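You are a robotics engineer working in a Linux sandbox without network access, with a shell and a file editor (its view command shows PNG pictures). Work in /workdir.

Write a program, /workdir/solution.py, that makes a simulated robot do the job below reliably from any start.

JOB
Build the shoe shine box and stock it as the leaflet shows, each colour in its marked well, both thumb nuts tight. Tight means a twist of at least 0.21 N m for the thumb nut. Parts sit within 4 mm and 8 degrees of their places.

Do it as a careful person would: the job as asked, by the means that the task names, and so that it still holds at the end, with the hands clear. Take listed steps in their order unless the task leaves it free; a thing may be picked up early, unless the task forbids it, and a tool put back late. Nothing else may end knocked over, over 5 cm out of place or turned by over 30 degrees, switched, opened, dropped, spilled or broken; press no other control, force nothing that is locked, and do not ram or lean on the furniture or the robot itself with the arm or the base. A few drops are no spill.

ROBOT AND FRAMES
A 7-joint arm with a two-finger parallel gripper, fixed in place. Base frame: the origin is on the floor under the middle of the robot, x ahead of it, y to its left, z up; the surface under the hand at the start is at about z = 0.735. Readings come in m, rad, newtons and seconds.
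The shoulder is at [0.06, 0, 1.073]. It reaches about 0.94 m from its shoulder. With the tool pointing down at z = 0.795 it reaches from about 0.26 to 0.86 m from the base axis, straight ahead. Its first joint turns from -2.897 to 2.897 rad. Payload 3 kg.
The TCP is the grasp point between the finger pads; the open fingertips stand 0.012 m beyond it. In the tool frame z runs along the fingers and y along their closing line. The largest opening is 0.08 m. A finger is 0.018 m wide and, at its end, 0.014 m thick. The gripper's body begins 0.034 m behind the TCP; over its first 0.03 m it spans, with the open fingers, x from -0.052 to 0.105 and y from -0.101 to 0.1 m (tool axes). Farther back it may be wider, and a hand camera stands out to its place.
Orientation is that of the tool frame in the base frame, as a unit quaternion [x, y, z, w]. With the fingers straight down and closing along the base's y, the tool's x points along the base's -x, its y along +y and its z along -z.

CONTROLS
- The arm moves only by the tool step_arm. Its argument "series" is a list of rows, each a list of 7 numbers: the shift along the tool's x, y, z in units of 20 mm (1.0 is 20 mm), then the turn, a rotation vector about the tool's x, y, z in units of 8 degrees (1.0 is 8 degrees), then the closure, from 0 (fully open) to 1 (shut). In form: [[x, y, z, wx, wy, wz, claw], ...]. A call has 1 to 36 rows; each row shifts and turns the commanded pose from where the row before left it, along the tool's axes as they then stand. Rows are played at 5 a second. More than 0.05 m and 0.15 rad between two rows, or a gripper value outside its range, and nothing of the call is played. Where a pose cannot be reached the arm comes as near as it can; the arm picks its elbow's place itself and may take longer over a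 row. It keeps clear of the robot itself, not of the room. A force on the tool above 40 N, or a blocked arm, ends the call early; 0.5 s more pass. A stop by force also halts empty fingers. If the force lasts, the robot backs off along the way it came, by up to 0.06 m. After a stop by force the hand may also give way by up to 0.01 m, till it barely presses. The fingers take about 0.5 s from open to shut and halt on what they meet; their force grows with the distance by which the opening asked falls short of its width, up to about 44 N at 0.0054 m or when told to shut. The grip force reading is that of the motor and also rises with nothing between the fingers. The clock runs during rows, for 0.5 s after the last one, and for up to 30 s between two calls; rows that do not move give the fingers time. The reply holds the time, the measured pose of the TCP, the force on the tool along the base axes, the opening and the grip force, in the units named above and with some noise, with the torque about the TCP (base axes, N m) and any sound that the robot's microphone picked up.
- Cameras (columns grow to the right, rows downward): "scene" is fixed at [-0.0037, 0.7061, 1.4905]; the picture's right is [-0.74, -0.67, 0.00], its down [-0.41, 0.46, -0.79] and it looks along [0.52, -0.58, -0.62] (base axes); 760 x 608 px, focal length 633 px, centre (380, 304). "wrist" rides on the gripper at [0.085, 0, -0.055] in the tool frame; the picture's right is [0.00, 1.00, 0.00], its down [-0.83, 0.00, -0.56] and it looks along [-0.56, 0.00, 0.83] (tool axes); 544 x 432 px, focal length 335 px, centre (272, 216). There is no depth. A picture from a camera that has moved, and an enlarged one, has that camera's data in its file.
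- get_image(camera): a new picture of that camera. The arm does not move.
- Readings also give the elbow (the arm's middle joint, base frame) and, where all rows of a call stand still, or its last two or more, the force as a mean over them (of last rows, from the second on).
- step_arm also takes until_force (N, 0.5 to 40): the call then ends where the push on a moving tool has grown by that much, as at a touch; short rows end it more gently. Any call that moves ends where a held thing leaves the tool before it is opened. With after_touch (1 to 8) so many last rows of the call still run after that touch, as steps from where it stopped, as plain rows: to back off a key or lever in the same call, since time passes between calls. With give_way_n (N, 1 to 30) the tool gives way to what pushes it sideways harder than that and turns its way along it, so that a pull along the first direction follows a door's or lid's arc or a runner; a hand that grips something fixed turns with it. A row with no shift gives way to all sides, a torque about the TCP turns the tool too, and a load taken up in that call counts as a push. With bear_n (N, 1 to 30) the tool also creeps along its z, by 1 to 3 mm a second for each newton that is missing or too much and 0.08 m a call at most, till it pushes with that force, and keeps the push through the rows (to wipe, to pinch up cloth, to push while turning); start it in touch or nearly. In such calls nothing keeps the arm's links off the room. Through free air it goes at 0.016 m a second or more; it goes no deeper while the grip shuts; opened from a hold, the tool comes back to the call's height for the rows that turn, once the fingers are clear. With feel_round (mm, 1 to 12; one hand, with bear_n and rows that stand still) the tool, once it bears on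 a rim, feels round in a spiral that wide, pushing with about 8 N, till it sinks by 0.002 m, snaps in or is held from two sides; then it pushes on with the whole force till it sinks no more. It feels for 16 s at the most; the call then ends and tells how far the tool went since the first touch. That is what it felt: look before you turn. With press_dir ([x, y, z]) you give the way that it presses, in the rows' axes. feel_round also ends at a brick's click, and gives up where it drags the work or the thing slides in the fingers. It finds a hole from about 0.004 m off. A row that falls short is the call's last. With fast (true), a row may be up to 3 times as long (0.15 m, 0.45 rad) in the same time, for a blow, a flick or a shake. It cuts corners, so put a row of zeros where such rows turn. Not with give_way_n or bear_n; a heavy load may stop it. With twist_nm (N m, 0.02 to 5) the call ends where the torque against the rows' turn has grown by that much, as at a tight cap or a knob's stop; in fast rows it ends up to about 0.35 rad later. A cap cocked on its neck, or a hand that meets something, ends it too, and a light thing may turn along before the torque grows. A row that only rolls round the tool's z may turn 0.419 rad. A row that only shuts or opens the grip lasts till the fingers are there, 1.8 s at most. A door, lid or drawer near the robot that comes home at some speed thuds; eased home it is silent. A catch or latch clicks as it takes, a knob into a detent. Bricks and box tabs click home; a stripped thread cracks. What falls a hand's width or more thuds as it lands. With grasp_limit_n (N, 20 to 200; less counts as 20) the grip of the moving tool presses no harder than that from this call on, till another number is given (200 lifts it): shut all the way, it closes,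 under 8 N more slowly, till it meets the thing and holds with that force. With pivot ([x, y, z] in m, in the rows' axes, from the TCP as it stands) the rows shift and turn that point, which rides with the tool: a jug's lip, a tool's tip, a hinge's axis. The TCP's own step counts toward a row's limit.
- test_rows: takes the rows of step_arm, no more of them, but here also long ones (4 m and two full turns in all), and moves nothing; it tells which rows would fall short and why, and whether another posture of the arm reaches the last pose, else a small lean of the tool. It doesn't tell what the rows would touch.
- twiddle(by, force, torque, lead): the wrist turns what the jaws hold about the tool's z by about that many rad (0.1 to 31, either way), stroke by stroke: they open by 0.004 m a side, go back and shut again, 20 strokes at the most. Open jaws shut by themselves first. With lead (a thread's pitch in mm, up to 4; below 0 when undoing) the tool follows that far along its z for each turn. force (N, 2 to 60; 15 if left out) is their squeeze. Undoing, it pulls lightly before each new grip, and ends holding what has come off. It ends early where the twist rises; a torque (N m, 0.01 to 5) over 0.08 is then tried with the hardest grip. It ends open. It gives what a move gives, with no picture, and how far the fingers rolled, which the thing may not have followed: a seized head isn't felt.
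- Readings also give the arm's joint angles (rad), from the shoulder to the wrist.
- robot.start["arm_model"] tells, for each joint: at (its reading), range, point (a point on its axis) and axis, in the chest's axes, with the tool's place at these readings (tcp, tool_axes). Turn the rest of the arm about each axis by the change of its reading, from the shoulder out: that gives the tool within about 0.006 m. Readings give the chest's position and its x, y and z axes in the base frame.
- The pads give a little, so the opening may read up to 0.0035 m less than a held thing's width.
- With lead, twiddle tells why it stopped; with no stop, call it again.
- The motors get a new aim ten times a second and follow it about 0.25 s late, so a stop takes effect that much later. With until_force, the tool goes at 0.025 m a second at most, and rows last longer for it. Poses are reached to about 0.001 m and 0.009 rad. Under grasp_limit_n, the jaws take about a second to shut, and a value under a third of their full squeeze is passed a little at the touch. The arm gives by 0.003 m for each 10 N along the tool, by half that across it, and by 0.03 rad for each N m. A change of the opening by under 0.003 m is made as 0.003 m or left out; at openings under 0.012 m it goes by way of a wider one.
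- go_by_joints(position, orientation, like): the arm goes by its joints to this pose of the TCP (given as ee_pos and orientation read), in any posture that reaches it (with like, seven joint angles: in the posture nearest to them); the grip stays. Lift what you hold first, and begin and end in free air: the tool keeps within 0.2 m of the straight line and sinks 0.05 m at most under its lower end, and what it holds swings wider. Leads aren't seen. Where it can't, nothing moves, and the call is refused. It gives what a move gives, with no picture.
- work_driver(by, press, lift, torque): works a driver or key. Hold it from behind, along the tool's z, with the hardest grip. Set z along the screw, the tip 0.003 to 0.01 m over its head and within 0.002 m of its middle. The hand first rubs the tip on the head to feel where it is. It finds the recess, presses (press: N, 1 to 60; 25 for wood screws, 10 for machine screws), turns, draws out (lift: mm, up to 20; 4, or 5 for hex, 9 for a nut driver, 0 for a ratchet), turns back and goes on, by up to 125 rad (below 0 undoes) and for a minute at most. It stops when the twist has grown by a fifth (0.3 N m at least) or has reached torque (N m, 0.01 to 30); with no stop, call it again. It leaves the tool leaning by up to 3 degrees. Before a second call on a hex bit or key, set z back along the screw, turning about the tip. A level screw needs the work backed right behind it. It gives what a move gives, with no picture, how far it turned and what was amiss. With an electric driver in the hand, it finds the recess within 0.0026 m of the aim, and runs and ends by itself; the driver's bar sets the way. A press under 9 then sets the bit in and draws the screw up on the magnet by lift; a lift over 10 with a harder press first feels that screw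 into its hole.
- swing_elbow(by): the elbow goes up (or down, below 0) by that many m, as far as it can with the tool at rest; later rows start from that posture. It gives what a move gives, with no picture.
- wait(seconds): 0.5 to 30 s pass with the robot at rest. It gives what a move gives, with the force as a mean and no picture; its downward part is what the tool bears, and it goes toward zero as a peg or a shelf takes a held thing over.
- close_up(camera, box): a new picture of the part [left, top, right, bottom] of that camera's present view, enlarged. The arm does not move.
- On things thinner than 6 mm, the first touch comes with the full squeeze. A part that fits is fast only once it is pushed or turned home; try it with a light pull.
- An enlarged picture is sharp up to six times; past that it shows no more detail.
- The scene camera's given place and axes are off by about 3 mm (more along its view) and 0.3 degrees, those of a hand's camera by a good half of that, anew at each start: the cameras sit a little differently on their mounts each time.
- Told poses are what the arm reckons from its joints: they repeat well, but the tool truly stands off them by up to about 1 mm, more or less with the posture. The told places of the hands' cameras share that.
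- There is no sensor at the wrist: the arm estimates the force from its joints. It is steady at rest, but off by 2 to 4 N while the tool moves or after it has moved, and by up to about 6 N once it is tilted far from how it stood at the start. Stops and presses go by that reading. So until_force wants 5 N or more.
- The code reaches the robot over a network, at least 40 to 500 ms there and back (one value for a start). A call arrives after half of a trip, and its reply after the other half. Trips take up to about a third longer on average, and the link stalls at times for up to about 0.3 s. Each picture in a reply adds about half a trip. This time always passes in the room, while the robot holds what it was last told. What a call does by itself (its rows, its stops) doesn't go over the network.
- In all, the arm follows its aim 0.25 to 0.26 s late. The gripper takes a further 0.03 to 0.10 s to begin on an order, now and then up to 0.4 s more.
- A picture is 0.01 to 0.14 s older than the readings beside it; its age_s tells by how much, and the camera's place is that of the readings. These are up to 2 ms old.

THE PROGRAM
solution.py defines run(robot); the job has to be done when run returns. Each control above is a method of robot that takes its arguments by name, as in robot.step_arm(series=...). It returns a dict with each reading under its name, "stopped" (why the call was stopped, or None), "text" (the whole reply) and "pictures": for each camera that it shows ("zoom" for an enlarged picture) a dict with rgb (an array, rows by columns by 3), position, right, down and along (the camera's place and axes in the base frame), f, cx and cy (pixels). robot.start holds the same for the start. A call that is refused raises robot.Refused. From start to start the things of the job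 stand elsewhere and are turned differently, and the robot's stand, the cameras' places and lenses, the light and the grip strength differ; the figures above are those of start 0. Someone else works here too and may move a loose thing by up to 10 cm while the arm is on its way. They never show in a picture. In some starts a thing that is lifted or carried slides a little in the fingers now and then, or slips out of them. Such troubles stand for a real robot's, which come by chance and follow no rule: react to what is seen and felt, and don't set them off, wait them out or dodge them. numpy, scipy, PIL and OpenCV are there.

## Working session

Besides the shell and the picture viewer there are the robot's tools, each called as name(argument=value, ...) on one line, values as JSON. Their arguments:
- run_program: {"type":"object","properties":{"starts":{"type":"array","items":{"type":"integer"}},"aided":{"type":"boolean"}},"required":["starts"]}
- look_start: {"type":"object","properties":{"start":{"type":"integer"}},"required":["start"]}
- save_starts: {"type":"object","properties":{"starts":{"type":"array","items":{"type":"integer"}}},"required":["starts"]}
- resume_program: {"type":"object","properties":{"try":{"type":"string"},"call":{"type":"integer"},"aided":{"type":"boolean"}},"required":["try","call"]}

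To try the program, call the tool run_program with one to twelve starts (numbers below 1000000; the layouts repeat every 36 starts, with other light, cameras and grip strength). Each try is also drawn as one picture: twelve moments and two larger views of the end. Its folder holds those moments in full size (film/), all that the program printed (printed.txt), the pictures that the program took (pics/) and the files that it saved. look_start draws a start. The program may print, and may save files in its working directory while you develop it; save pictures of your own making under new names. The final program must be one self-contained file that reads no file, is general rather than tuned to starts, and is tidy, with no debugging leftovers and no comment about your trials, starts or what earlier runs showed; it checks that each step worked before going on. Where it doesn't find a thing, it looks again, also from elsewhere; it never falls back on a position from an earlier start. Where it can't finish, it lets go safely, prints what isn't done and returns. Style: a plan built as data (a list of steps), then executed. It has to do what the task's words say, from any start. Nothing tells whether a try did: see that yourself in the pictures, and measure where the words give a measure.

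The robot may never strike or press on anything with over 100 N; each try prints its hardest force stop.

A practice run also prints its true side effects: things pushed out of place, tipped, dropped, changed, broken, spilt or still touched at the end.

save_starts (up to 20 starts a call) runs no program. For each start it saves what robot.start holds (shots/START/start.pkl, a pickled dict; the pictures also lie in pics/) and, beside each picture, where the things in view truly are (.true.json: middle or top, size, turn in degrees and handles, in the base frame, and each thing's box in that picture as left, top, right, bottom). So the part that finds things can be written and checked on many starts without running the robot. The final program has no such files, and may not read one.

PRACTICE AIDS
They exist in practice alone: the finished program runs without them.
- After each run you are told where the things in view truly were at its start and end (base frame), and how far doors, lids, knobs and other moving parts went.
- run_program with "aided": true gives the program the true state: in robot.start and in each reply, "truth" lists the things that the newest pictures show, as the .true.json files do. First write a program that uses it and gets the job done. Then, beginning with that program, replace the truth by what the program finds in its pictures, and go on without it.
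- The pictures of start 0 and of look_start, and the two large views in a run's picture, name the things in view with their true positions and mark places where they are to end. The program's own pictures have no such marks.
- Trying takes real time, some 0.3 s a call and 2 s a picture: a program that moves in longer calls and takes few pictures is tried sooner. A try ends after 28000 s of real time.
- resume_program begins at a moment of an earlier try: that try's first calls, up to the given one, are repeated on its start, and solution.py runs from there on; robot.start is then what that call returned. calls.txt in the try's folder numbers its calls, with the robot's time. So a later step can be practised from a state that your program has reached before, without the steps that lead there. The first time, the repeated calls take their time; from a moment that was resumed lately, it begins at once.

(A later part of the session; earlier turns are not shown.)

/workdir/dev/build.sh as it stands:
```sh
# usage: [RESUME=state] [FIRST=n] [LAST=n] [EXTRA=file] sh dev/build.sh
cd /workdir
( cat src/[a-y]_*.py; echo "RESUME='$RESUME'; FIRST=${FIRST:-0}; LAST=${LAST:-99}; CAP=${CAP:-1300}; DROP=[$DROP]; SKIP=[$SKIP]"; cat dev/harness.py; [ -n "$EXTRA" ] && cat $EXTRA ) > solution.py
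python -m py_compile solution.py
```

```bash
cd /workdir; for r in 038 039 040 041; do echo == $r; grep -h -E '^(!!|STEP|left)' runs/${r}_*/log.txt | cut -c1-170; done
```

```text
== 038
STEP 8 black a dauber into its well call 379 cpu 3
!! #391 make room black dauber
!! #391 push black dauber gap 80 n 1 move [186.3 -30.7 0.7 | -0.14 0.25 50.00]
!! #403 set down black dauber
STEP 9  checking the stock call 465 cpu 123
STEP 10  the far side panel, cleats inward call 472 cpu 124
!! #513 the far side panel, cleats inward: the red side panel stops 25 mm over its seat
STEP 10  the far side panel, cleats inward call 514 cpu 128
STEP 11  the near side panel, cleats inward call 535 cpu 131
!! #553 lost red side panel near [0.31 0.57 0.87]
!! #553 the near side panel, cleats inward: the red side panel has left the fingers
STEP 11  the near side panel, cleats inward call 554 cpu 133
!! #581 lost red side panel near [0.3  0.57 0.85]
!! #581 the near side panel, cleats inward: the red side panel has left the fingers
STEP 11  the near side panel, cleats inward call 582 cpu 140
left [] calls 634 cpu 147
== 039
STEP 7 cream a dauber into its well call 402 cpu 2
!! #414 lost cream dauber near [0.63 0.26 0.97]
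STEP 8 black a dauber into its well call 430 cpu 10
!! #449 set down black dauber
left [] calls 503 cpu 31
== 040
STEP 11  the near side panel, cleats inward call 86 cpu 3
!! #105 set down red side panel
!! #166 the near side panel, cleats inward: the red side panel does not sit right
STEP 11  the near side panel, cleats inward call 167 cpu 22
left [] calls 176 cpu 26
== 041
STEP 4 white a bottle into its well call 155 cpu 3
!! #164 make room white bottle
!! #164 set aside cream dauber
!! #180 set down cream dauber
!! #209 set down white bottle
left [] calls 266 cpu 113
```

```bash
cd /workdir; sed -n '/STEP 10/,$p' runs/038_start74/log.txt | cut -c1-190 | head -120
```

```text
STEP 10  the far side panel, cleats inward call 472 cpu 124
   #478 refit red side panel q0.84 n456 [-0.2 -0.4 0.9 | -0.26 0.26 0.03] tilt 0
   #478 locate red side panel q0.84 n456 [-0.2 -0.4 0.9 | -0.26 0.26 0.03] tilt 0
   #478 refit red side panel q0.84 n456 [0.1 -0.0 -0.0 | 0.00 0.00 0.00] tilt 0
   #478 advance red side panel at [-215.7 23.4 0.4 | -0.13 -0.15 -87.96] cpu 126
!  #478 take red side panel cost 2.6 gap 22 hold [-24.0 -0.0 46.0 | 0.00 -0.00 180.00] tool z [-0.  0. -1.]
   #482 refit red side panel q0.81 n154 [-1.1 -0.7 -3.3 | -0.78 0.79 -0.07] tilt 1
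   #482 refit red side panel q0.82 n565 [-0.0 -0.0 -0.1 | -0.00 0.17 -0.03] tilt 0
   #484 refit red side panel q0.83 n111 [-0.4 -0.4 -1.8 | -0.22 0.22 -0.09] tilt 0
   #484 refit red side panel q0.81 n673 [0.0 -0.1 -0.2 | 0.05 -0.08 -0.01] tilt 0
   #486 shut gap 7.7 force [0.92 1.99 0.83]
   T #487 held red side panel in tool [24.5 -2.5 20.8], believed [24. -3. 20.] tilt 0
   #488 lifted gap 7.7
   #488 gap 7.7
   #489 load q0.76 n61 [0.0 -0.6 -0.0 | -0.00 0.00 0.07]
   #495 load q0.78 n61 [-1.2 0.0 -1.1 | 0.00 1.34 0.14]
   #496 load q0.79 n61 [-0.0 -0.0 0.0 | -0.00 -0.00 0.02]
   #496 base True q0.79 [0.2 -0.0 -0.3 | -0.04 0.00 0.01]
   #498 load q0.78 n61 [-0.0 0.0 0.0 | 0.00 0.00 0.03]
   #498 base True q0.78 [0.4 -0.4 0.1 | 0.01 -0.01 0.02]
   #506 settled [0.5 0.1 0.4 | 0.06 -0.07 0.09]
   #507 stirred [-0.8 74.9 61.6 | -0.01 0.02 -179.81] force [2.  0.8 0.5]
   #508 step_arm: stopped in row 8: the force on the tool changed by as much as was asked; the commanded pose now lies on the ro [1.3, 1.1, 0.8] [-0.25, 0.27, -0.14]
   T #508 held red side panel in tool [26.3 -3.4 19. ], believed [23.4 -2.5 21.1] tilt 8
   #509 stirred [2.3 75.9 43.9 | 1.49 0.05 179.94] force [1.4 0.6 2.2]
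   #510 step_arm: stopped in row 4: the force on the tool changed by as much as was asked; the commanded pose now lies on the ro [0.5, 0.9, 0.3] [-0.25, 0.44, 0.0]
   #511 stirred [2.2 74.8 41.5 | -1.58 -0.21 -179.75] force [ 1.  -0.7  2.1]
   #512 step_arm: stopped in row 4: the force on the tool changed by as much as was asked; the commanded pose now lies on the ro [0.3, -0.6, 1.7] [0.22, 0.54, -0.16]
   #513 stirred [1.7 75.0 39.2 | -1.66 -0.18 -179.68] force [1.9 1.3 0.4]
!! #513 the far side panel, cleats inward: the red side panel stops 25 mm over its seat
STEP 10  the far side panel, cleats inward call 514 cpu 128
   #517 load q0.78 n66 [5.8 0.1 2.2 | -0.03 -9.13 -0.11]
   #521 load q0.74 n66 [0.0 0.0 0.0 | -0.00 0.00 -0.04]
   #522 load q0.74 n66 [0.0 -0.0 -0.0 | -0.00 0.00 -0.01]
   #522 base True q0.78 [0.0 0.5 -0.0 | -0.01 -0.00 -0.04]
   #524 load q0.75 n66 [0.0 0.0 -0.0 | 0.00 -0.00 0.03]
   #524 base True q0.81 [0.7 -0.0 -0.1 | -0.04 -0.05 -0.02]
   T #525 held red side panel in tool [27.4 -2.9 17.7], believed [25.2 -2.6 19.3] tilt 0
   #526 settled [0.4 -0.0 0.4 | -0.10 0.11 0.05]
   #527 stirred [-0.0 75.2 61.3 | -0.30 0.09 179.97] force [ 0.6 -1.1 -1.2]
   #529 release at [0.1 75.5 13.4 | -0.22 0.33 179.99] force [1.3 0.3 0.2]
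   #534 base True q0.76 [-0.4 -0.3 -0.5 | -0.07 -0.09 0.07]
   #534 refit red side panel q0.89 n105 [0.6 -0.7 -1.3 | -1.00 0.22 -0.08] tilt 1
   #534 locate red side panel q0.89 n155 [-0.6 1.0 -1.1 | 0.92 1.71 -0.15] tilt 2
STEP 11  the near side panel, cleats inward call 535 cpu 131
   #541 refit red side panel q0.77 n429 [0.3 -0.4 0.5 | -0.46 -0.15 0.01] tilt 0
   #541 locate red side panel q0.77 n429 [0.3 -0.4 0.5 | -0.46 -0.15 0.01] tilt 0
   #541 refit red side panel q0.76 n429 [-0.1 -0.1 -0.0 | 0.00 -0.00 0.00] tilt 0
   #541 advance red side panel at [-302.3 18.3 9.9 | 0.09 0.13 92.57] cpu 132
!  #541 take red side panel cost 2.7 gap 22 hold [24.0 0.0 46.0 | 0.00 -0.00 0.00] tool z [-0.  0. -1.]
   #545 refit red side panel q0.82 n112 [0.7 -0.7 -2.0 | -0.68 -0.45 -0.04] tilt 1
   #545 refit red side panel q0.78 n543 [-0.0 0.1 0.0 | 0.14 -0.17 -0.02] tilt 0
   #547 refit red side panel q0.84 n111 [1.0 -0.2 -1.9 | -0.30 -0.33 0.00] tilt 1
   #547 refit red side panel q0.78 n653 [-0.1 -0.1 -0.2 | -0.07 0.04 0.01] tilt 0
   #549 shut gap 7.7 force [2.31 0.46 0.64]
   T #550 held red side panel in tool [25.8  3.7 21.7], believed [24.  3. 20.] tilt 0
   #551 lifted gap 7.7
   #551 gap 7.7
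   #552 load q0.74 n66 [0.7 0.5 -2.8 | 0.00 0.71 -0.03]
   #553 step_arm: heard: thud / stopped in row 8: the held thing left the tool; the commanded pose is now the measured one [0.2, 1.3, -1.1] [-0.28, 0.13, -0.08]
   T #553 red side panel moved [0.303, 0.572, 0.798] -> [0.305, 0.574, 0.769] tilt 0 -> 0 yaw 48.0 -> 48.0 (tcp [0.32 0.59 0.98])
!! #553 lost red side panel near [0.31 0.57 0.87]
!! #553 the near side panel, cleats inward: the red side panel has left the fingers
STEP 11  the near side panel, cleats inward call 554 cpu 133
   #563 refit red side panel q0.76 n460 [1.2 0.8 -0.0 | 0.06 -0.01 -0.02] tilt 0
   #563 locate red side panel q0.76 n460 [1.2 0.8 -0.0 | 0.06 -0.01 -0.02] tilt 0
   #563 refit red side panel q0.76 n460 [-0.1 -0.1 -0.0 | 0.00 -0.00 0.00] tilt 0
   #569 refit red side panel q0.76 n460 [0.0 -0.0 0.4 | 0.12 -0.11 0.02] tilt 0
   #569 locate red side panel q0.76 n460 [0.0 -0.0 0.4 | 0.12 -0.11 0.02] tilt 0
   #569 refit red side panel q0.76 n460 [-0.1 -0.1 -0.0 | 0.00 -0.00 0.00] tilt 0
   #569 advance red side panel at [-303.0 19.2 10.1 | 0.09 0.13 92.55] cpu 138
!  #569 take red side panel cost 2.7 gap 22 hold [24.0 0.0 46.0 | 0.00 -0.00 0.00] tool z [-0. -0. -1.]
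   #573 refit red side panel q0.82 n111 [0.8 -0.4 -2.4 | -0.46 -0.45 -0.02] tilt 1
   #573 refit red side panel q0.77 n572 [-0.1 0.1 -0.1 | 0.09 -0.09 -0.00] tilt 0
   #575 refit red side panel q0.83 n116 [1.0 -0.2 -1.8 | -0.22 -0.40 -0.02] tilt 1
   #575 refit red side panel q0.78 n684 [-0.0 -0.0 -0.2 | -0.06 0.01 -0.00] tilt 0
   #577 shut gap 7.7 force [0.14 0.04 0.79]
   T #578 held red side panel in tool [24.6  3.4 21.2], believed [24.  3. 20.] tilt 1
   #579 lifted gap 7.7
   #579 gap 7.7
   #580 load q0.64 n61 [0.0 0.4 -0.0 | -0.00 -0.01 -0.02]
   #581 step_arm: stopped in row 6: the held thing left the tool; the commanded pose is now the measured one [0.3, 0.9, -0.2] [-0.11, 0.2, -0.09]
   T #581 red side panel moved [0.304, 0.574, 0.799] -> [0.305, 0.574, 0.769] tilt 1 -> 0 yaw 48.0 -> 48.0 (tcp [0.32 0.59 0.92])
!! #581 lost red side panel near [0.3  0.57 0.85]
!! #581 the near side panel, cleats inward: the red side panel has left the fingers
STEP 11  the near side panel, cleats inward call 582 cpu 140
   #592 refit red side panel q0.77 n460 [0.7 -0.0 0.3 | 0.11 -0.03 0.05] tilt 0
   #592 locate red side panel q0.77 n460 [0.7 -0.0 0.3 | 0.11 -0.03 0.05] tilt 0
   #592 refit red side panel q0.77 n460 [-0.1 -0.1 -0.0 | 0.00 -0.00 0.00] tilt 0
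   #598 refit red side panel q0.77 n460 [0.1 0.1 -0.1 | 0.16 -0.06 0.02] tilt 0
   #598 locate red side panel q0.77 n460 [0.1 0.1 -0.1 | 0.16 -0.06 0.02] tilt 0
   #598 refit red side panel q0.77 n460 [-0.0 -0.1 -0.0 | 0.00 -0.00 0.00] tilt 0
   #598 advance red side panel at [-302.9 19.8 10.0 | 0.09 0.13 92.61] cpu 144
!  #598 take red side panel cost 2.7 gap 22 hold [24.0 0.0 46.0 | 0.00 -0.00 0.00] tool z [-0. -0. -1.]
   #602 refit red side panel q0.85 n111 [0.6 -0.4 -2.0 | -0.44 -0.27 -0.04] tilt 1
   #602 refit red side panel q0.79 n574 [-0.1 0.1 -0.0 | 0.15 -0.06 -0.01] tilt 0
   #604 refit red side panel q0.83 n116 [0.9 -0.2 -1.8 | -0.27 -0.37 0.00] tilt 0
   #604 refit red side panel q0.79 n690 [-0.1 -0.0 -0.2 | -0.07 0.01 0.00] tilt 0
   #606 shut gap 7.7 force [ 0.84 -0.04  1.5 ]
   T #607 held red side panel in tool [24.6  3.2 21.1], believed [24.  3. 20.] tilt 0
   #608 lifted gap 7.7
   #608 gap 7.7
   #609 load q0.68 n62 [0.0 0.4 -0.0 | -0.00 -0.00 -0.07]
   #613 load q0.80 n61 [1.0 -0.0 -1.3 | 0.00 -1.03 0.04]
   #614 load q0.80 n61 [0.0 0.0 0.0 | -0.00 0.00 -0.00]
   #614 base True q0.81 [-0.1 1.0 -0.1 | 0.01 0.08 -0.12]
   #616 load q0.73 n61 [0.0 0.0 0.0 | 0.00 0.00 0.01]
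   #616 base True q0.76 [0.3 -0.4 0.8 | -0.06 0.11 0.08]
   #626 settled [-0.2 -0.0 0.3 | 0.08 -0.05 -0.11]
   #627 stirred [-0.8 -75.4 61.6 | 0.01 0.08 -0.05] force [ 0.8 -0.5 -0.4]
   #629 release at [0.9 -75.1 17.3 | -0.08 -0.09 0.02] force [0.9 1.  0.6]
   T #630 red side panel moved [0.456, 0.293, 0.779] -> [0.456, 0.293, 0.775] tilt 1 -> 0 yaw -45.0 -> -45.0 (tcp [0.47 0.27 0.8 ])
   #634 base True q0.78 [-0.4 0.1 -0.2 | 0.01 0.07 -0.02]
   #634 refit red side panel q0.84 n111 [-0.8 0.0 -2.9 | 0.23 -1.01 0.02] tilt 1
   #634 locate red side panel q0.88 n137 [0.7 0.9 -5.5 | 1.14 -1.88 0.03] tilt 2
left [] calls 634 cpu 147
```

```bash
cd /workdir; sed -n '1,/STEP 8/p' runs/039_start105/log.txt | cut -c1-190 | head -30; echo; cat runs/040_start13/log.txt | cut -c1-190
```

```text
resumed 0.007000000000000001
STEP 7 cream a dauber into its well call 402 cpu 2
   #414 refit cream dauber q0.05 n390 [-5.8 -1.3 0.3 | -2.59 3.90 -0.03] tilt 82
   #414 locate cream dauber q0.18 n404 [-28.3 -5.9 8.7 | 1.47 15.66 1.73] tilt 87
!! #414 lost cream dauber near [0.63 0.26 0.97]
   #423 identify ['cream dauber [0.5  0.43 0.79] t1']
   #429 refit cream dauber q0.55 n212 [5.5 -3.3 2.5 | -2.30 -3.06 0.00] tilt 3
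   #429 locate cream dauber q0.64 n213 [4.1 -2.0 6.2 | 0.07 -0.56 0.00] tilt 1
   #429 refit cream dauber q0.64 n214 [0.1 -0.5 -0.0 | 0.00 0.00 0.00] tilt 0
   #429 refit cream dauber q0.64 n213 [-0.1 0.5 0.0 | 0.54 0.08 -0.00] tilt 1
   #429 locate cream dauber q0.64 n213 [-0.1 0.5 0.0 | 0.54 0.08 -0.00] tilt 1
STEP 8 black a dauber into its well call 430 cpu 10

resumed 0.0019999999999999983
STEP 11  the near side panel, cleats inward call 86 cpu 3
   #95 refit red side panel q0.77 n545 [-0.0 1.5 0.2 | 2.20 -0.06 -0.07] tilt 90
   #95 locate red side panel q0.77 n545 [-0.0 1.5 0.2 | 2.20 -0.06 -0.07] tilt 90
   #95 advance red side panel at [-215.7 -50.6 9.4 | -70.32 66.77 -67.44] cpu 6
!  #95 take red side panel cost 20.0 gap 66 hold [70.0 -14.7 26.0 | -25.15 113.44 -113.44] tool z [ 0.29  0.3  -0.91]
   #99 refit red side panel q0.79 n94 [-1.1 1.3 -0.1 | 0.07 0.02 0.11] tilt 90
   #99 refit red side panel q0.77 n638 [-0.0 0.1 -0.0 | -0.06 -0.00 -0.03] tilt 90
   #101 refit red side panel q0.78 n113 [-0.6 0.6 -0.0 | -0.22 0.01 0.26] tilt 90
   #101 refit red side panel q0.76 n750 [-0.2 0.3 -0.0 | -0.13 0.01 0.13] tilt 90
   #103 shut gap 51.0 force [-1.2   0.11  2.  ]
   T #104 held red side panel in tool [-56.2  -0.5  45.2], believed [-56.    0.   45.6] tilt 90
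   #105 lifted gap 51.0
   #105 gap 51.0
!! #105 set down red side panel
   #106 load q0.62 n64 [-0.0 -0.0 0.0 | -0.00 0.03 0.06]
   T #108 held red side panel in tool [-54.9  -0.5  46.9], believed [-56.   -0.   45.6] tilt 104
   #112 load q0.77 n60 [-0.0 3.3 -0.3 | -0.02 -0.03 -2.46]
   #116 release at [-279.1 -143.4 146.6 | 71.39 -68.07 71.61] force [ 0.2 -0.9  1.2]
   #129 refit red side panel q0.71 n614 [-1.0 0.4 1.6 | 0.04 0.02 0.01] tilt 90
   #129 locate red side panel q0.71 n614 [-1.0 0.4 1.6 | 0.04 0.02 0.01] tilt 90
   #129 advance red side panel at [-279.5 -145.1 145.6 | 71.39 -68.05 71.66] cpu 16
!  #129 take red side panel cost 7.2 gap 22 hold [26.1 -0.0 48.6 | 31.26 -0.00 177.27] tool z [ 0.64  0.68 -0.34]
   #135 refit red side panel q0.74 n132 [-1.5 -0.3 -0.6 | -0.09 0.20 0.08] tilt 90
   #135 refit red side panel q0.71 n743 [-0.0 -0.0 -0.0 | 0.04 0.00 0.01] tilt 90
   #137 refit red side panel q0.77 n76 [-0.7 -0.3 -0.6 | -0.17 0.35 0.06] tilt 90
   #137 refit red side panel q0.71 n817 [0.0 -0.0 -0.0 | 0.01 0.01 0.00] tilt 90
   #139 shut gap 7.5 force [0.58 1.38 3.38]
   T #140 held red side panel in tool [-17.2  -2.5  29.5], believed [-16.7  -3.   30.2] tilt 90
   #141 lifted gap 7.7
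   #141 gap 7.7
   #142 load q0.74 n30 [-0.0 -0.3 0.0 | 0.00 0.01 0.00]
   #148 load q0.82 n30 [-0.0 0.0 0.0 | 0.00 0.01 -0.05]
   #149 load q0.82 n30 [-0.0 0.1 0.0 | 0.00 0.01 -0.03]
   #149 base True q0.81 [-0.5 0.9 -1.1 | 0.05 0.00 0.08]
   #151 load q0.84 n30 [-0.0 0.1 0.0 | 0.00 0.01 -0.02]
   #151 base True q0.81 [0.8 -0.4 1.1 | -0.05 -0.16 -0.06]
   #152 settled [-0.3 -0.2 0.4 | -0.27 -0.23 0.05]
   #153 stirred [-0.5 -75.1 60.9 | -0.24 0.20 -0.02] force [-0.1  0.2  0.1]
   #155 release at [-0.4 -75.3 17.7 | -0.18 0.17 -0.01] force [-0.4  0.6  0.7]
   T #156 red side panel moved [0.475, 0.339, 0.779] -> [0.475, 0.339, 0.775] tilt 0 -> 0 yaw -46.0 -> -46.0 (tcp [0.49 0.32 0.8 ])
   #160 base True q0.81 [-0.3 0.1 -0.1 | 0.04 -0.06 -0.03]
   #160 refit red side panel q0.81 n117 [-1.2 -0.1 -4.4 | 0.24 0.97 -0.03] tilt 1
   #160 locate red side panel q0.82 n203 [7.0 1.3 -2.6 | 1.66 1.16 0.02] tilt 2
   #166 refit red side panel q0.73 n316 [-1.1 0.2 -4.0 | 0.82 1.00 0.39] tilt 1
   #166 locate red side panel q0.73 n316 [-1.1 0.2 -4.0 | 0.82 1.00 0.39] tilt 1
   #166 refit red side panel q0.65 n314 [1.0 -0.4 -0.3 | -0.00 0.00 -0.00] tilt 0
   #166 refit red side panel q0.56 n360 [0.1 -5.4 0.9 | -5.71 -0.17 -0.47] tilt 6
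   #166 locate red side panel q0.74 n257 [3.0 0.7 -7.8 | -1.85 0.79 -0.09] tilt 2
!! #166 the near side panel, cleats inward: the red side panel does not sit right
STEP 11  the near side panel, cleats inward call 167 cpu 22
   #176 refit red side panel q0.72 n366 [0.1 0.6 0.2 | 0.42 -0.03 -0.40] tilt 0
   #176 locate red side panel q0.72 n366 [0.1 0.6 0.2 | 0.42 -0.03 -0.40] tilt 0
   #176 refit red side panel q0.75 n270 [-0.0 -0.4 0.1 | -0.00 -0.00 0.00] tilt 0
   #176 refit red side panel q0.72 n348 [0.0 0.4 -0.0 | 0.42 -0.01 0.01] tilt 0
   #176 locate red side panel q0.72 n348 [0.0 0.4 -0.0 | 0.42 -0.01 0.01] tilt 0
left [] calls 176 cpu 26
```

```bash
cd /workdir; cp -r src /tmp/src_042; CAP=1600 sh dev/build.sh; df -h /workdir | tail -1; du -sh runs
```

```text
/dev/vda        252G  8.8G   73G  11% /
7.4G	runs
```

run_program(starts=[109,112,114,119,120,121,122,123,127,128,129,132], aided=true)

```text
start 109: the program ran to its end; ended at 1607 s after 808 calls; force stops 0; side effects: none; picture: runs/042_start109/film.png
truly, at the start (base frame, m): shine box base middle [0.366, 0.459, 0.818], turned -40.0 degrees; green end panel middle [0.049, 0.746, 0.805], turned 43.0 degrees; red side panel middle [0.215, 0.685, 0.769], turned 43.0 degrees; green end panel middle [0.164, 0.854, 0.805], turned 43.0 degrees; red side panel middle [0.245, 0.652, 0.769], turned 43.0 degrees; yellow divider middle [0.187, 0.714, 0.769], turned 43.0 degrees; foot rest middle [0.146, 0.758, 0.762], turned 43.0 degrees; black polish tin middle [0.579, 0.084, 0.753], turned 29.0 degrees; black dauber middle [0.713, 0.146, 0.779], turned -135.0 degrees; brown polish tin middle [0.529, 0.206, 0.753], turned 140.0 degrees; brown dauber middle [0.537, 0.33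, 0.787], turned -168.0 degrees; cream polish tin middle [0.431, 0.183, 0.75], turned 46.0 degrees; cream dauber middle [0.785, 0.171, 0.746], turned -135.0 degrees; blue bottle middle [0.658, 0.197, 0.789], turned 62.0 degrees; white bottle middle [0.727, 0.439, 0.75], turned -47.0 degrees; thumb nut middle [0.571, 0.27, 0.751], turned -68.0 degrees
truly, at the end (base frame, m): shine box base middle [0.366, 0.458, 0.818], turned -40.0 degrees; green end panel middle [0.477, 0.366, 0.811], turned -130.0 degrees; red side panel middle [0.411, 0.514, 0.775], turned 140.0 degrees; green end panel middle [0.253, 0.55, 0.811], turned -130.0 degrees; red side panel middle [0.319, 0.403, 0.775], turned -40.0 degrees; yellow divider middle [0.365, 0.458, 0.775], turned 50.0 degrees; foot rest middle [0.366, 0.459, 0.883], turned -40.0 degrees; black polish tin middle [0.372, 0.407, 0.773], turned 50.0 degrees; black dauber middle [0.309, 0.45, 0.793], turned -70.0 degrees; brown polish tin middle [0.418, 0.461, 0.773], turned 175.0 degrees; brown dauber middle [0.337, 0.483, 0.793], turned -43.0 degrees; cream polish tin middle [0.433, 0.402, 0.773], turned 112.0 degrees; blue bottle middle [0.276, 0.488, 0.795], turned 7.0 degrees; white bottle middle [0.319, 0.541, 0.795], turned 74.0 degrees; thumb nut middle [0.46, 0.38, 0.894], turned -143.0 degrees; thumb nut middle [0.272, 0.536, 0.894], turned 21.0 degrees
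left [] calls 808 cpu 155

start 112: the program ran to its end; ended at 1694 s after 813 calls; force stops 0; side effects: none; picture: runs/042_start112/film.png
truly, at the start (base frame, m): shine box base middle [0.501, 0.527, 0.818], turned -49.0 degrees; green end panel middle [0.116, 0.736, 0.805], turned 47.0 degrees; red side panel middle [0.285, 0.686, 0.769], turned 47.0 degrees; green end panel middle [0.223, 0.851, 0.805], turned 47.0 degrees; red side panel middle [0.318, 0.655, 0.769], turned 47.0 degrees; yellow divider middle [0.256, 0.713, 0.769], turned 47.0 degrees; foot rest middle [0.212, 0.754, 0.762], turned 47.0 degrees; black polish tin middle [0.628, 0.296, 0.753], turned 94.0 degrees; black dauber middle [0.647, 0.233, 0.787], turned -102.0 degrees; brown polish tin middle [0.539, 0.171, 0.753], turned 97.0 degrees; brown dauber middle [0.71, 0.455, 0.779], turned -168.0 degrees; cream polish tin middle [0.61, 0.131, 0.753], turned -50.0 degrees; cream dauber middle [0.794, 0.286, 0.787], turned -21.0 degrees; blue bottle middle [0.772, 0.35, 0.789], turned -38.0 degrees; white bottle middle [0.533, 0.289, 0.75], turned -140.0 degrees; thumb nut middle [0.897, 0.263, 0.743], turned -6.0 degrees
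truly, at the end (base frame, m): shine box base middle [0.5, 0.527, 0.818], turned -49.0 degrees; green end panel middle [0.405, 0.636, 0.811], turned 41.0 degrees; red side panel middle [0.445, 0.479, 0.775], turned -49.0 degrees; green end panel middle [0.594, 0.417, 0.811], turned 41.0 degrees; yellow divider middle [0.5, 0.526, 0.775], turned 41.0 degrees; foot rest middle [0.5, 0.527, 0.883], turned -49.0 degrees; black polish tin middle [0.497, 0.475, 0.773], turned 149.0 degrees; black dauber middle [0.444, 0.528, 0.793], turned -46.0 degrees; brown polish tin middle [0.551, 0.522, 0.773], turned 139.0 degrees; brown dauber middle [0.475, 0.555, 0.793], turned -82.0 degrees; cream polish tin middle [0.557, 0.461, 0.773], turned 6.0 degrees; cream dauber middle [0.507, 0.583, 0.793], turned -175.0 degrees; blue bottle middle [0.416, 0.571, 0.795], turned -27.0 degrees; white bottle middle [0.468, 0.616, 0.795], turned 164.0 degrees; thumb nut middle [0.58, 0.435, 0.894], turned 83.0 degrees; thumb nut middle [0.419, 0.619, 0.894], turned 59.0 degrees
left [] calls 813 cpu 155

start 114: the program ran to its end; ended at 885 s after 367 calls; force stops 0; side effects: none; picture: runs/042_start114/film.png
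truly, at the start (base frame, m): shine box base middle [0.422, 0.37, 0.818], turned -43.0 degrees; green end panel middle [0.047, 0.6, 0.805], turned 47.0 degrees; red side panel middle [0.216, 0.549, 0.769], turned 47.0 degrees; green end panel middle [0.155, 0.715, 0.805], turned 47.0 degrees; red side panel middle [0.249, 0.518, 0.769], turned 47.0 degrees; yellow divider middle [0.187, 0.577, 0.769], turned 47.0 degrees; foot rest middle [0.143, 0.618, 0.762], turned 47.0 degrees; black polish tin middle [0.607, 0.038, 0.753], turned 56.0 degrees; black dauber middle [0.683, -0.03, 0.779], turned 173.0 degrees; brown polish tin middle [0.484, 0.14, 0.753], turned -145.0 degrees; brown dauber middle [0.656, 0.314, 0.787], turned 8.0 degrees; cream polish tin middle [0.536, 0.188, 0.753], turned -109.0 degrees; cream dauber middle [0.8, 0.234, 0.779], turned -5.0 degrees; blue bottle middle [0.727, 0.26, 0.789], turned 133.0 degrees; white bottle middle [0.877, 0.217, 0.75], turned 137.0 degrees; thumb nut middle [0.677, 0.119, 0.751], turned -51.0 degrees
truly, at the end (base frame, m): shine box base middle [0.422, 0.37, 0.818], turned -43.0 degrees; red side panel middle [0.216, 0.549, 0.769], turned 47.0 degrees; red side panel middle [0.249, 0.518, 0.769], turned 47.0 degrees; black polish tin middle [0.425, 0.318, 0.773], turned -43.0 degrees; black dauber middle [0.683, -0.03, 0.779], turned 173.0 degrees; brown polish tin middle [0.475, 0.369, 0.773], turned -128.0 degrees; brown dauber middle [0.656, 0.314, 0.787], turned 8.0 degrees; cream polish tin middle [0.487, 0.309, 0.773], turned -2.0 degrees; cream dauber middle [0.567, 0.049, 0.787], turned -20.0 degrees; blue bottle middle [0.727, 0.26, 0.789], turned 133.0 degrees; white bottle middle [0.987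, 0.071, 0.75], turned -4.0 degrees; thumb nut middle [0.677, 0.119, 0.751], turned -51.0 degrees; thumb nut middle [0.597, 0.24, 0.751], turned -116.0 degrees; polish board middle [0.654, 0.138, 0.747], turned -45.0 degrees
left [4, 5, 6, 7, 8, 9, 10, 11, 12, 13, 14, 15, 16, 17, 18, 19, 20, 21, 22] calls 367 cpu 796

start 119: the program ran to its end; ended at 1632 s after 851 calls; force stops 0; side effects: none; picture: runs/042_start119/film.png
truly, at the start (base frame, m): shine box base middle [0.579, 0.075, 0.818], turned -84.0 degrees; green end panel middle [0.454, 0.494, 0.805], turned 0.0 degrees; red side panel middle [0.533, 0.336, 0.769], turned 0.0 degrees; green end panel middle [0.612, 0.494, 0.805], turned 0.0 degrees; red side panel middle [0.533, 0.291, 0.769], turned 0.0 degrees; yellow divider middle [0.533, 0.376, 0.769], turned 0.0 degrees; foot rest middle [0.533, 0.436, 0.762], turned 0.0 degrees; black polish tin middle [0.436, -0.4, 0.751], turned 25.0 degrees; black dauber middle [0.458, -0.264, 0.787], turned 67.0 degrees; brown polish tin middle [0.412, -0.201, 0.753], turned -25.0 degrees; brown dauber middle [0.588, -0.432, 0.748], turned -170.0 degrees; cream polish tin middle [0.488, -0.178, 0.753], turned 177.0 degrees; cream dauber middle [0.682, -0.381, 0.787], turned -109.0 degrees; blue bottle middle [0.587, -0.142, 0.789], turned -97.0 degrees; white bottle middle [0.543, -0.406, 0.781], turned 35.0 degrees; thumb nut middle [0.556, -0.229, 0.751], turned 141.0 degrees
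truly, at the end (base frame, m): shine box base middle [0.578, 0.075, 0.818], turned -84.0 degrees; green end panel middle [0.563, 0.219, 0.811], turned 6.0 degrees; red side panel middle [0.506, 0.068, 0.775], turned -84.0 degrees; green end panel middle [0.593, -0.069, 0.811], turned -174.0 degrees; red side panel middle [0.65, 0.083, 0.775], turned 96.0 degrees; yellow divider middle [0.578, 0.075, 0.775], turned 6.0 degrees; foot rest middle [0.578, 0.074, 0.883], turned -84.0 degrees; black polish tin middle [0.546, 0.033, 0.773], turned 137.0 degrees; black dauber middle [0.532, 0.108, 0.793], turned 132.0 degrees; brown polish tin middle [0.618, 0.04, 0.773], turned 11.0 degrees; brown dauber middle [0.575, 0.113, 0.793], turned -1.0 degrees; cream polish tin middle [0.587, -0.012, 0.773], turned -146.0 degrees; cream dauber middle [0.616, 0.116, 0.793], turned -103.0 degrees; blue bottle middle [0.535, 0.158, 0.795], turned -152.0 degrees; white bottle middle [0.603, 0.165, 0.795], turned 56.0 degrees; thumb nut middle [0.566, 0.196, 0.894], turned 132.0 degrees
left [] calls 851 cpu 147

start 120: the program ran to its end; ended at 1588 s after 860 calls; force stops 0; side effects: none; picture: runs/042_start120/film.png
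truly, at the start (base frame, m): shine box base middle [0.405, 0.427, 0.818], turned -46.0 degrees; green end panel middle [0.044, 0.682, 0.805], turned 43.0 degrees; red side panel middle [0.21, 0.621, 0.769], turned 43.0 degrees; green end panel middle [0.159, 0.791, 0.805], turned 43.0 degrees; red side panel middle [0.241, 0.589, 0.769], turned 43.0 degrees; yellow divider middle [0.183, 0.65, 0.769], turned 43.0 degrees; foot rest middle [0.142, 0.694, 0.762], turned 43.0 degrees; black polish tin middle [0.649, 0.051, 0.753], turned 104.0 degrees; black dauber middle [0.52, 0.029, 0.779], turned 175.0 degrees; brown polish tin middle [0.461, 0.157, 0.753], turned -2.0 degrees; brown dauber middle [0.64, 0.126, 0.787], turned 10.0 degrees; cream polish tin middle [0.804, 0.205, 0.753], turned 61.0 degrees; cream dauber middle [0.757, 0.147, 0.787], turned -113.0 degrees; blue bottle middle [0.539, 0.331, 0.764], turned 55.0 degrees; white bottle middle [0.634, 0.343, 0.789], turned 76.0 degrees; thumb nut middle [0.686, 0.26, 0.751], turned -36.0 degrees
truly, at the end (base frame, m): shine box base middle [0.404, 0.427, 0.818], turned -46.0 degrees; green end panel middle [0.303, 0.531, 0.811], turned 44.0 degrees; red side panel middle [0.351, 0.377, 0.775], turned -46.0 degrees; green end panel middle [0.504, 0.323, 0.811], turned -136.0 degrees; red side panel middle [0.455, 0.477, 0.775], turned 134.0 degrees; yellow divider middle [0.403, 0.427, 0.775], turned 44.0 degrees; foot rest middle [0.404, 0.427, 0.883], turned -46.0 degrees; black polish tin middle [0.404, 0.374, 0.773], turned 178.0 degrees; black dauber middle [0.348, 0.425, 0.793], turned -112.0 degrees; brown polish tin middle [0.456, 0.425, 0.773], turned 27.0 degrees; brown dauber middle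 [0.378, 0.455, 0.793], turned 128.0 degrees; cream polish tin middle [0.465, 0.363, 0.773], turned 120.0 degrees; blue bottle middle [0.319, 0.467, 0.795], turned 41.0 degrees; white bottle middle [0.367, 0.514, 0.795], turned 60.0 degrees; thumb nut middle [0.319, 0.515, 0.894], turned 2.0 degrees; thumb nut middle [0.488, 0.339, 0.894], turned -148.0 degrees
left [] calls 860 cpu 151

start 121: the program ran to its end; ended at 1577 s after 851 calls; force stops 0; side effects: none; picture: runs/042_start121/film.png
truly, at the start (base frame, m): shine box base middle [0.527, 0.388, 0.818], turned -46.0 degrees; green end panel middle [0.118, 0.605, 0.805], turned 47.0 degrees; red side panel middle [0.287, 0.554, 0.769], turned 47.0 degrees; green end panel middle [0.226, 0.72, 0.805], turned 47.0 degrees; red side panel middle [0.36, 0.491, 0.742], turned -133.0 degrees; yellow divider middle [0.258, 0.581, 0.769], turned 47.0 degrees; foot rest middle [0.214, 0.622, 0.762], turned 47.0 degrees; black polish tin middle [0.839, 0.062, 0.751], turned -34.0 degrees; black dauber middle [0.882, 0.175, 0.787], turned -161.0 degrees; brown polish tin middle [0.527, 0.092, 0.751], turned 11.0 degrees; brown dauber middle [0.817, 0.335, 0.746], turned 134.0 degrees; cream polish tin middle [0.631, 0.028, 0.753], turned 32.0 degrees; cream dauber middle [0.601, 0.184, 0.787], turned -154.0 degrees; blue bottle middle [0.657, 0.207, 0.789], turned -62.0 degrees; white bottle middle [0.817, 0.202, 0.789], turned -126.0 degrees; thumb nut middle [0.626, 0.108, 0.751], turned 42.0 degrees
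truly, at the end (base frame, m): shine box base middle [0.526, 0.387, 0.818], turned -46.0 degrees; green end panel middle [0.426, 0.492, 0.811], turned 44.0 degrees; red side panel middle [0.579, 0.437, 0.775], turned 134.0 degrees; green end panel middle [0.626, 0.282, 0.811], turned -136.0 degrees; red side panel middle [0.473, 0.337, 0.775], turned -46.0 degrees; yellow divider middle [0.527, 0.387, 0.775], turned 43.0 degrees; foot rest middle [0.526, 0.387, 0.883], turned -47.0 degrees; black polish tin middle [0.526, 0.335, 0.773], turned -2.0 degrees; black dauber middle [0.47, 0.385, 0.793], turned -103.0 degrees; brown polish tin middle [0.579, 0.384, 0.773], turned 45.0 degrees; brown dauber middle [0.5, 0.414, 0.793], turned -175.0 degrees; cream polish tin middle [0.587, 0.323, 0.773], turned 121.0 degrees; blue bottle middle [0.441, 0.426, 0.795], turned -109.0 degrees; white bottle middle [0.491, 0.475, 0.795], turned 143.0 degrees; thumb nut middle [0.442, 0.475, 0.894], turned 85.0 degrees; thumb nut middle [0.61, 0.299, 0.894], turned -95.0 degrees
left [] calls 851 cpu 183

start 122: the program ran to its end; ended at 1741 s after 859 calls; force stops 0; side effects: none; picture: runs/042_start122/film.png
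truly, at the start (base frame, m): shine box base middle [0.485, 0.307, 0.818], turned -46.0 degrees; green end panel middle [0.128, 0.555, 0.805], turned 41.0 degrees; red side panel middle [0.292, 0.489, 0.769], turned 41.0 degrees; green end panel middle [0.247, 0.66, 0.805], turned 41.0 degrees; red side panel middle [0.322, 0.455, 0.769], turned 41.0 degrees; yellow divider middle [0.266, 0.519, 0.769], turned 41.0 degrees; foot rest middle [0.226, 0.564, 0.762], turned 41.0 degrees; black polish tin middle [0.763, -0.078, 0.752], turned 113.0 degrees; black dauber middle [0.782, 0.037, 0.787], turned -73.0 degrees; brown polish tin middle [0.761, 0.197, 0.753], turned -69.0 degrees; brown dauber middle [0.899, 0.086, 0.787], turned -19.0 degrees; cream polish tin middle [0.643, -0.014, 0.753], turned -45.0 degrees; cream dauber middle [0.687, -0.142, 0.779], turned -8.0 degrees; blue bottle middle [0.62, 0.201, 0.762], turned -16.0 degrees; white bottle middle [0.783, 0.127, 0.789], turned 179.0 degrees; thumb nut middle [0.581, 0.098, 0.751], turned -2.0 degrees
truly, at the end (base frame, m): shine box base middle [0.485, 0.306, 0.818], turned -46.0 degrees; green end panel middle [0.385, 0.411, 0.811], turned 44.0 degrees; red side panel middle [0.433, 0.256, 0.775], turned -47.0 degrees; green end panel middle [0.585, 0.2, 0.811], turned 43.0 degrees; red side panel middle [0.537, 0.356, 0.775], turned 133.0 degrees; yellow divider middle [0.485, 0.306, 0.775], turned 44.0 degrees; foot rest middle [0.486, 0.306, 0.883], turned -47.0 degrees; black polish tin middle [0.486, 0.254, 0.773], turned 169.0 degrees; black dauber middle [0.429, 0.304, 0.793], turned 1.0 degrees; brown polish tin middle [0.538, 0.302, 0.773], turned 20.0 degrees; brown dauber middle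 [0.46, 0.333, 0.793], turned 144.0 degrees; cream polish tin middle [0.546, 0.241, 0.773], turned 43.0 degrees; cream dauber middle [0.49, 0.362, 0.793], turned 117.0 degrees; blue bottle middle [0.4, 0.347, 0.795], turned -38.0 degrees; white bottle middle [0.45, 0.393, 0.795], turned 178.0 degrees; thumb nut middle [0.401, 0.394, 0.894], turned -26.0 degrees
left [] calls 859 cpu 164

start 123: the program ran to its end; ended at 2074 s after 1063 calls; force stops 0; side effects: none; picture: runs/042_start123/film.png
truly, at the start (base frame, m): shine box base middle [0.403, 0.346, 0.818], turned -45.0 degrees; green end panel middle [0.038, 0.572, 0.805], turned 48.0 degrees; red side panel middle [0.208, 0.524, 0.769], turned 48.0 degrees; green end panel middle [0.145, 0.689, 0.805], turned 48.0 degrees; red side panel middle [0.3, 0.489, 0.761], turned 45.0 degrees; yellow divider middle [0.179, 0.551, 0.769], turned 48.0 degrees; foot rest middle [0.135, 0.591, 0.762], turned 48.0 degrees; black polish tin middle [0.601, -0.086, 0.753], turned -132.0 degrees; black dauber middle [0.657, 0.099, 0.787], turned -145.0 degrees; brown polish tin middle [0.531, 0.166, 0.753], turned -6.0 degrees; brown dauber middle [0.596, 0.133, 0.787], turned -44.0 degrees; cream polish tin middle [0.594, 0.001, 0.753], turned 56.0 degrees; cream dauber middle [0.784, 0.173, 0.787], turned -127.0 degrees; blue bottle middle [0.707, 0.158, 0.789], turned -142.0 degrees; white bottle middle [0.603, 0.298, 0.75], turned 40.0 degrees; thumb nut middle [0.477, 0.112, 0.751], turned 179.0 degrees
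truly, at the end (base frame, m): shine box base middle [0.401, 0.346, 0.818], turned -45.0 degrees; green end panel middle [0.502, 0.243, 0.811], turned 45.0 degrees; red side panel middle [0.452, 0.397, 0.775], turned 135.0 degrees; green end panel middle [0.299, 0.448, 0.811], turned 45.0 degrees; red side panel middle [0.349, 0.295, 0.775], turned -45.0 degrees; yellow divider middle [0.4, 0.345, 0.775], turned 45.0 degrees; foot rest middle [0.4, 0.345, 0.883], turned -45.0 degrees; black polish tin middle [0.403, 0.294, 0.773], turned -87.0 degrees; black dauber middle [0.344, 0.343, 0.793], turned -85.0 degrees; brown polish tin middle [0.453, 0.344, 0.773], turned 81.0 degrees; brown dauber middle [0.374, 0.373, 0.793], turned 76.0 degrees; cream polish tin middle [0.463, 0.283, 0.773], turned 146.0 degrees; cream dauber middle [0.404, 0.402, 0.793], turned 15.0 degrees; blue bottle middle [0.316, 0.384, 0.795], turned 157.0 degrees; white bottle middle [0.363, 0.432, 0.795], turned 68.0 degrees; thumb nut middle [0.315, 0.432, 0.894], turned 175.0 degrees
left [] calls 1063 cpu 306

start 127: the program ran to its end; ended at 1696 s after 849 calls; force stops 0; side effects: none; picture: runs/042_start127/film.png
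truly, at the start (base frame, m): shine box base middle [0.507, 0.452, 0.818], turned -43.0 degrees; green end panel middle [0.122, 0.669, 0.805], turned 45.0 degrees; red side panel middle [0.29, 0.615, 0.769], turned 45.0 degrees; green end panel middle [0.233, 0.782, 0.805], turned 45.0 degrees; red side panel middle [0.322, 0.583, 0.769], turned 45.0 degrees; yellow divider middle [0.262, 0.643, 0.769], turned 45.0 degrees; foot rest middle [0.219, 0.685, 0.762], turned 45.0 degrees; black polish tin middle [0.768, 0.122, 0.753], turned 106.0 degrees; black dauber middle [0.647, 0.276, 0.787], turned -15.0 degrees; brown polish tin middle [0.605, 0.132, 0.753], turned -117.0 degrees; brown dauber middle [0.719, 0.199, 0.787], turned 137.0 degrees; cream polish tin middle [0.89, 0.206, 0.753], turned 11.0 degrees; cream dauber middle [0.774, 0.367, 0.787], turned 48.0 degrees; blue bottle middle [0.718, 0.445, 0.75], turned -139.0 degrees; white bottle middle [0.687, 0.139, 0.789], turned 30.0 degrees; thumb nut middle [0.628, 0.062, 0.744], turned 80.0 degrees
truly, at the end (base frame, m): shine box base middle [0.507, 0.45, 0.818], turned -43.0 degrees; green end panel middle [0.4, 0.549, 0.811], turned 47.0 degrees; red side panel middle [0.457, 0.398, 0.775], turned -43.0 degrees; green end panel middle [0.612, 0.352, 0.811], turned -133.0 degrees; red side panel middle [0.555, 0.504, 0.775], turned 137.0 degrees; yellow divider middle [0.506, 0.45, 0.775], turned 47.0 degrees; foot rest middle [0.508, 0.45, 0.883], turned -42.0 degrees; black polish tin middle [0.51, 0.398, 0.773], turned 19.0 degrees; black dauber middle [0.451, 0.446, 0.793], turned 76.0 degrees; brown polish tin middle [0.56, 0.452, 0.773], turned -69.0 degrees; brown dauber middle [0.479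, 0.477, 0.793], turned -102.0 degrees; cream polish tin middle [0.571, 0.391, 0.773], turned -92.0 degrees; cream dauber middle [0.508, 0.507, 0.793], turned -132.0 degrees; blue bottle middle [0.419, 0.485, 0.795], turned 134.0 degrees; white bottle middle [0.465, 0.534, 0.795], turned 32.0 degrees; thumb nut middle [0.417, 0.533, 0.894], turned 16.0 degrees
left [] calls 849 cpu 233

start 128: the program ran to its end; ended at 933 s after 396 calls; force stops 0; side effects: none; picture: runs/042_start128/film.png
truly, at the start (base frame, m): shine box base middle [0.467, 0.342, 0.818], turned -42.0 degrees; green end panel middle [0.101, 0.579, 0.805], turned 45.0 degrees; red side panel middle [0.269, 0.523, 0.769], turned 45.0 degrees; green end panel middle [0.213, 0.691, 0.805], turned 45.0 degrees; red side panel middle [0.314, 0.457, 0.761], turned -135.0 degrees; yellow divider middle [0.24, 0.552, 0.769], turned 45.0 degrees; foot rest middle [0.198, 0.594, 0.762], turned 45.0 degrees; black polish tin middle [0.653, -0.109, 0.75], turned 149.0 degrees; black dauber middle [0.711, 0.266, 0.787], turned 70.0 degrees; brown polish tin middle [0.743, 0.042, 0.753], turned -43.0 degrees; brown dauber middle [0.814, 0.107, 0.787], turned -114.0 degrees; cream polish tin middle [0.619, 0.007, 0.753], turned -45.0 degrees; cream dauber middle [0.709, 0.187, 0.787], turned -41.0 degrees; blue bottle middle [0.612, 0.173, 0.789], turned -137.0 degrees; white bottle middle [0.937, 0.157, 0.75], turned 135.0 degrees; thumb nut middle [0.549, 0.061, 0.751], turned -135.0 degrees
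truly, at the end (base frame, m): shine box base middle [0.467, 0.342, 0.818], turned -42.0 degrees; green end panel middle [0.101, 0.579, 0.805], turned 45.0 degrees; red side panel middle [0.269, 0.523, 0.769], turned 45.0 degrees; green end panel middle [0.213, 0.691, 0.805], turned 45.0 degrees; red side panel middle [0.314, 0.457, 0.761], turned -135.0 degrees; yellow divider middle [0.24, 0.552, 0.769], turned 45.0 degrees; foot rest middle [0.198, 0.594, 0.762], turned 45.0 degrees; black polish tin middle [0.471, 0.29, 0.773], turned -57.0 degrees; black dauber middle [0.711, 0.266, 0.787], turned 70.0 degrees; brown polish tin middle [0.518, 0.344, 0.773], turned -10.0 degrees; brown dauber middle [0.608, 0.039, 0.787], turned -128.0 degrees; cream polish tin middle [0.532, 0.283, 0.773], turned 48.0 degrees; cream dauber middle [0.709, 0.187, 0.787], turned -41.0 degrees; blue bottle middle [0.612, 0.173, 0.789], turned -137.0 degrees; white bottle middle [1.019, 0.12, 0.75], turned -86.0 degrees; thumb nut middle [0.549, 0.061, 0.751], turned -135.0 degrees
left [4, 5, 6, 7, 8, 9, 10, 11, 12, 13, 14, 15, 16, 17, 18, 19, 20, 21, 22] calls 396 cpu 1038

start 129: the program ran to its end; ended at 2066 s after 863 calls; force stops 0; side effects: none; picture: runs/042_start129/film.png
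truly, at the start (base frame, m): shine box base middle [0.498, 0.321, 0.818], turned -42.0 degrees; green end panel middle [0.145, 0.561, 0.805], turned 43.0 degrees; red side panel middle [0.311, 0.501, 0.769], turned 43.0 degrees; green end panel middle [0.26, 0.67, 0.805], turned 43.0 degrees; red side panel middle [0.342, 0.468, 0.769], turned 43.0 degrees; yellow divider middle [0.283, 0.53, 0.769], turned 43.0 degrees; foot rest middle [0.242, 0.574, 0.762], turned 43.0 degrees; black polish tin middle [0.805, 0.105, 0.753], turned 1.0 degrees; black dauber middle [0.784, 0.012, 0.787], turned -39.0 degrees; brown polish tin middle [0.883, 0.059, 0.753], turned -172.0 degrees; brown dauber middle [0.536, 0.024, 0.787], turned -69.0 degrees; cream polish tin middle [0.812, -0.045, 0.753], turned 165.0 degrees; cream dauber middle [0.899, 0.173, 0.746], turned 141.0 degrees; blue bottle middle [0.6, 0.165, 0.76], turned 49.0 degrees; white bottle middle [0.67, 0.06, 0.789], turned -43.0 degrees; thumb nut middle [0.745, 0.232, 0.751], turned -61.0 degrees
truly, at the end (base frame, m): shine box base middle [0.496, 0.321, 0.818], turned -42.0 degrees; green end panel middle [0.389, 0.418, 0.811], turned 48.0 degrees; red side panel middle [0.448, 0.267, 0.775], turned -42.0 degrees; green end panel middle [0.604, 0.224, 0.811], turned 48.0 degrees; red side panel middle [0.544, 0.375, 0.775], turned 138.0 degrees; yellow divider middle [0.496, 0.321, 0.775], turned 48.0 degrees; foot rest middle [0.496, 0.321, 0.883], turned -42.0 degrees; black polish tin middle [0.501, 0.269, 0.773], turned -11.0 degrees; black dauber middle [0.44, 0.315, 0.793], turned 39.0 degrees; brown polish tin middle [0.548, 0.322, 0.773], turned 71.0 degrees; brown dauber middle [0.468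, 0.347, 0.793], turned 69.0 degrees; cream polish tin middle [0.562, 0.262, 0.773], turned 107.0 degrees; blue bottle middle [0.408, 0.355, 0.795], turned 64.0 degrees; white bottle middle [0.454, 0.405, 0.795], turned -25.0 degrees; thumb nut middle [0.406, 0.402, 0.894], turned -17.0 degrees; thumb nut middle [0.587, 0.24, 0.894], turned -141.0 degrees
left [] calls 863 cpu 274

start 132: the program ran to its end; ended at 1779 s after 942 calls; force stops 0; side effects: none; picture: runs/042_start132/film.png
truly, at the start (base frame, m): shine box base middle [0.439, 0.31, 0.818], turned -42.0 degrees; green end panel middle [0.07, 0.56, 0.805], turned 38.0 degrees; red side panel middle [0.23, 0.484, 0.769], turned 38.0 degrees; green end panel middle [0.195, 0.658, 0.805], turned 38.0 degrees; red side panel middle [0.257, 0.449, 0.769], turned 38.0 degrees; yellow divider middle [0.205, 0.516, 0.769], turned 38.0 degrees; foot rest middle [0.168, 0.563, 0.762], turned 38.0 degrees; black polish tin middle [0.604, -0.126, 0.751], turned 73.0 degrees; black dauber middle [0.742, -0.085, 0.746], turned 39.0 degrees; brown polish tin middle [0.479, 0.009, 0.752], turned -30.0 degrees; brown dauber middle [0.666, 0.18, 0.787], turned 8.0 degrees; cream polish tin middle [0.631, 0.074, 0.753], turned -36.0 degrees; cream dauber middle [0.586, 0.168, 0.787], turned -168.0 degrees; blue bottle middle [0.773, 0.241, 0.75], turned -47.0 degrees; white bottle middle [0.699, 0.005, 0.789], turned 77.0 degrees; thumb nut middle [0.668, 0.284, 0.743], turned -47.0 degrees
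truly, at the end (base frame, m): shine box base middle [0.438, 0.309, 0.818], turned -43.0 degrees; green end panel middle [0.33, 0.406, 0.811], turned 47.0 degrees; red side panel middle [0.486, 0.362, 0.775], turned 137.0 degrees; green end panel middle [0.543, 0.209, 0.811], turned 47.0 degrees; red side panel middle [0.389, 0.256, 0.775], turned -43.0 degrees; yellow divider middle [0.438, 0.309, 0.775], turned 48.0 degrees; foot rest middle [0.438, 0.309, 0.883], turned -43.0 degrees; black polish tin middle [0.441, 0.257, 0.773], turned -136.0 degrees; black dauber middle [0.381, 0.304, 0.793], turned -13.0 degrees; brown polish tin middle [0.489, 0.309, 0.773], turned 4.0 degrees; brown dauber middle [0.411, 0.334, 0.793], turned 130.0 degrees; cream polish tin middle [0.503, 0.248, 0.773], turned -19.0 degrees; blue bottle middle [0.35, 0.344, 0.795], turned 74.0 degrees; white bottle middle [0.397, 0.394, 0.795], turned 94.0 degrees; thumb nut middle [0.348, 0.391, 0.894], turned -80.0 degrees; thumb nut middle [0.527, 0.226, 0.894], turned 10.0 degrees
left [] calls 942 cpu 205
```

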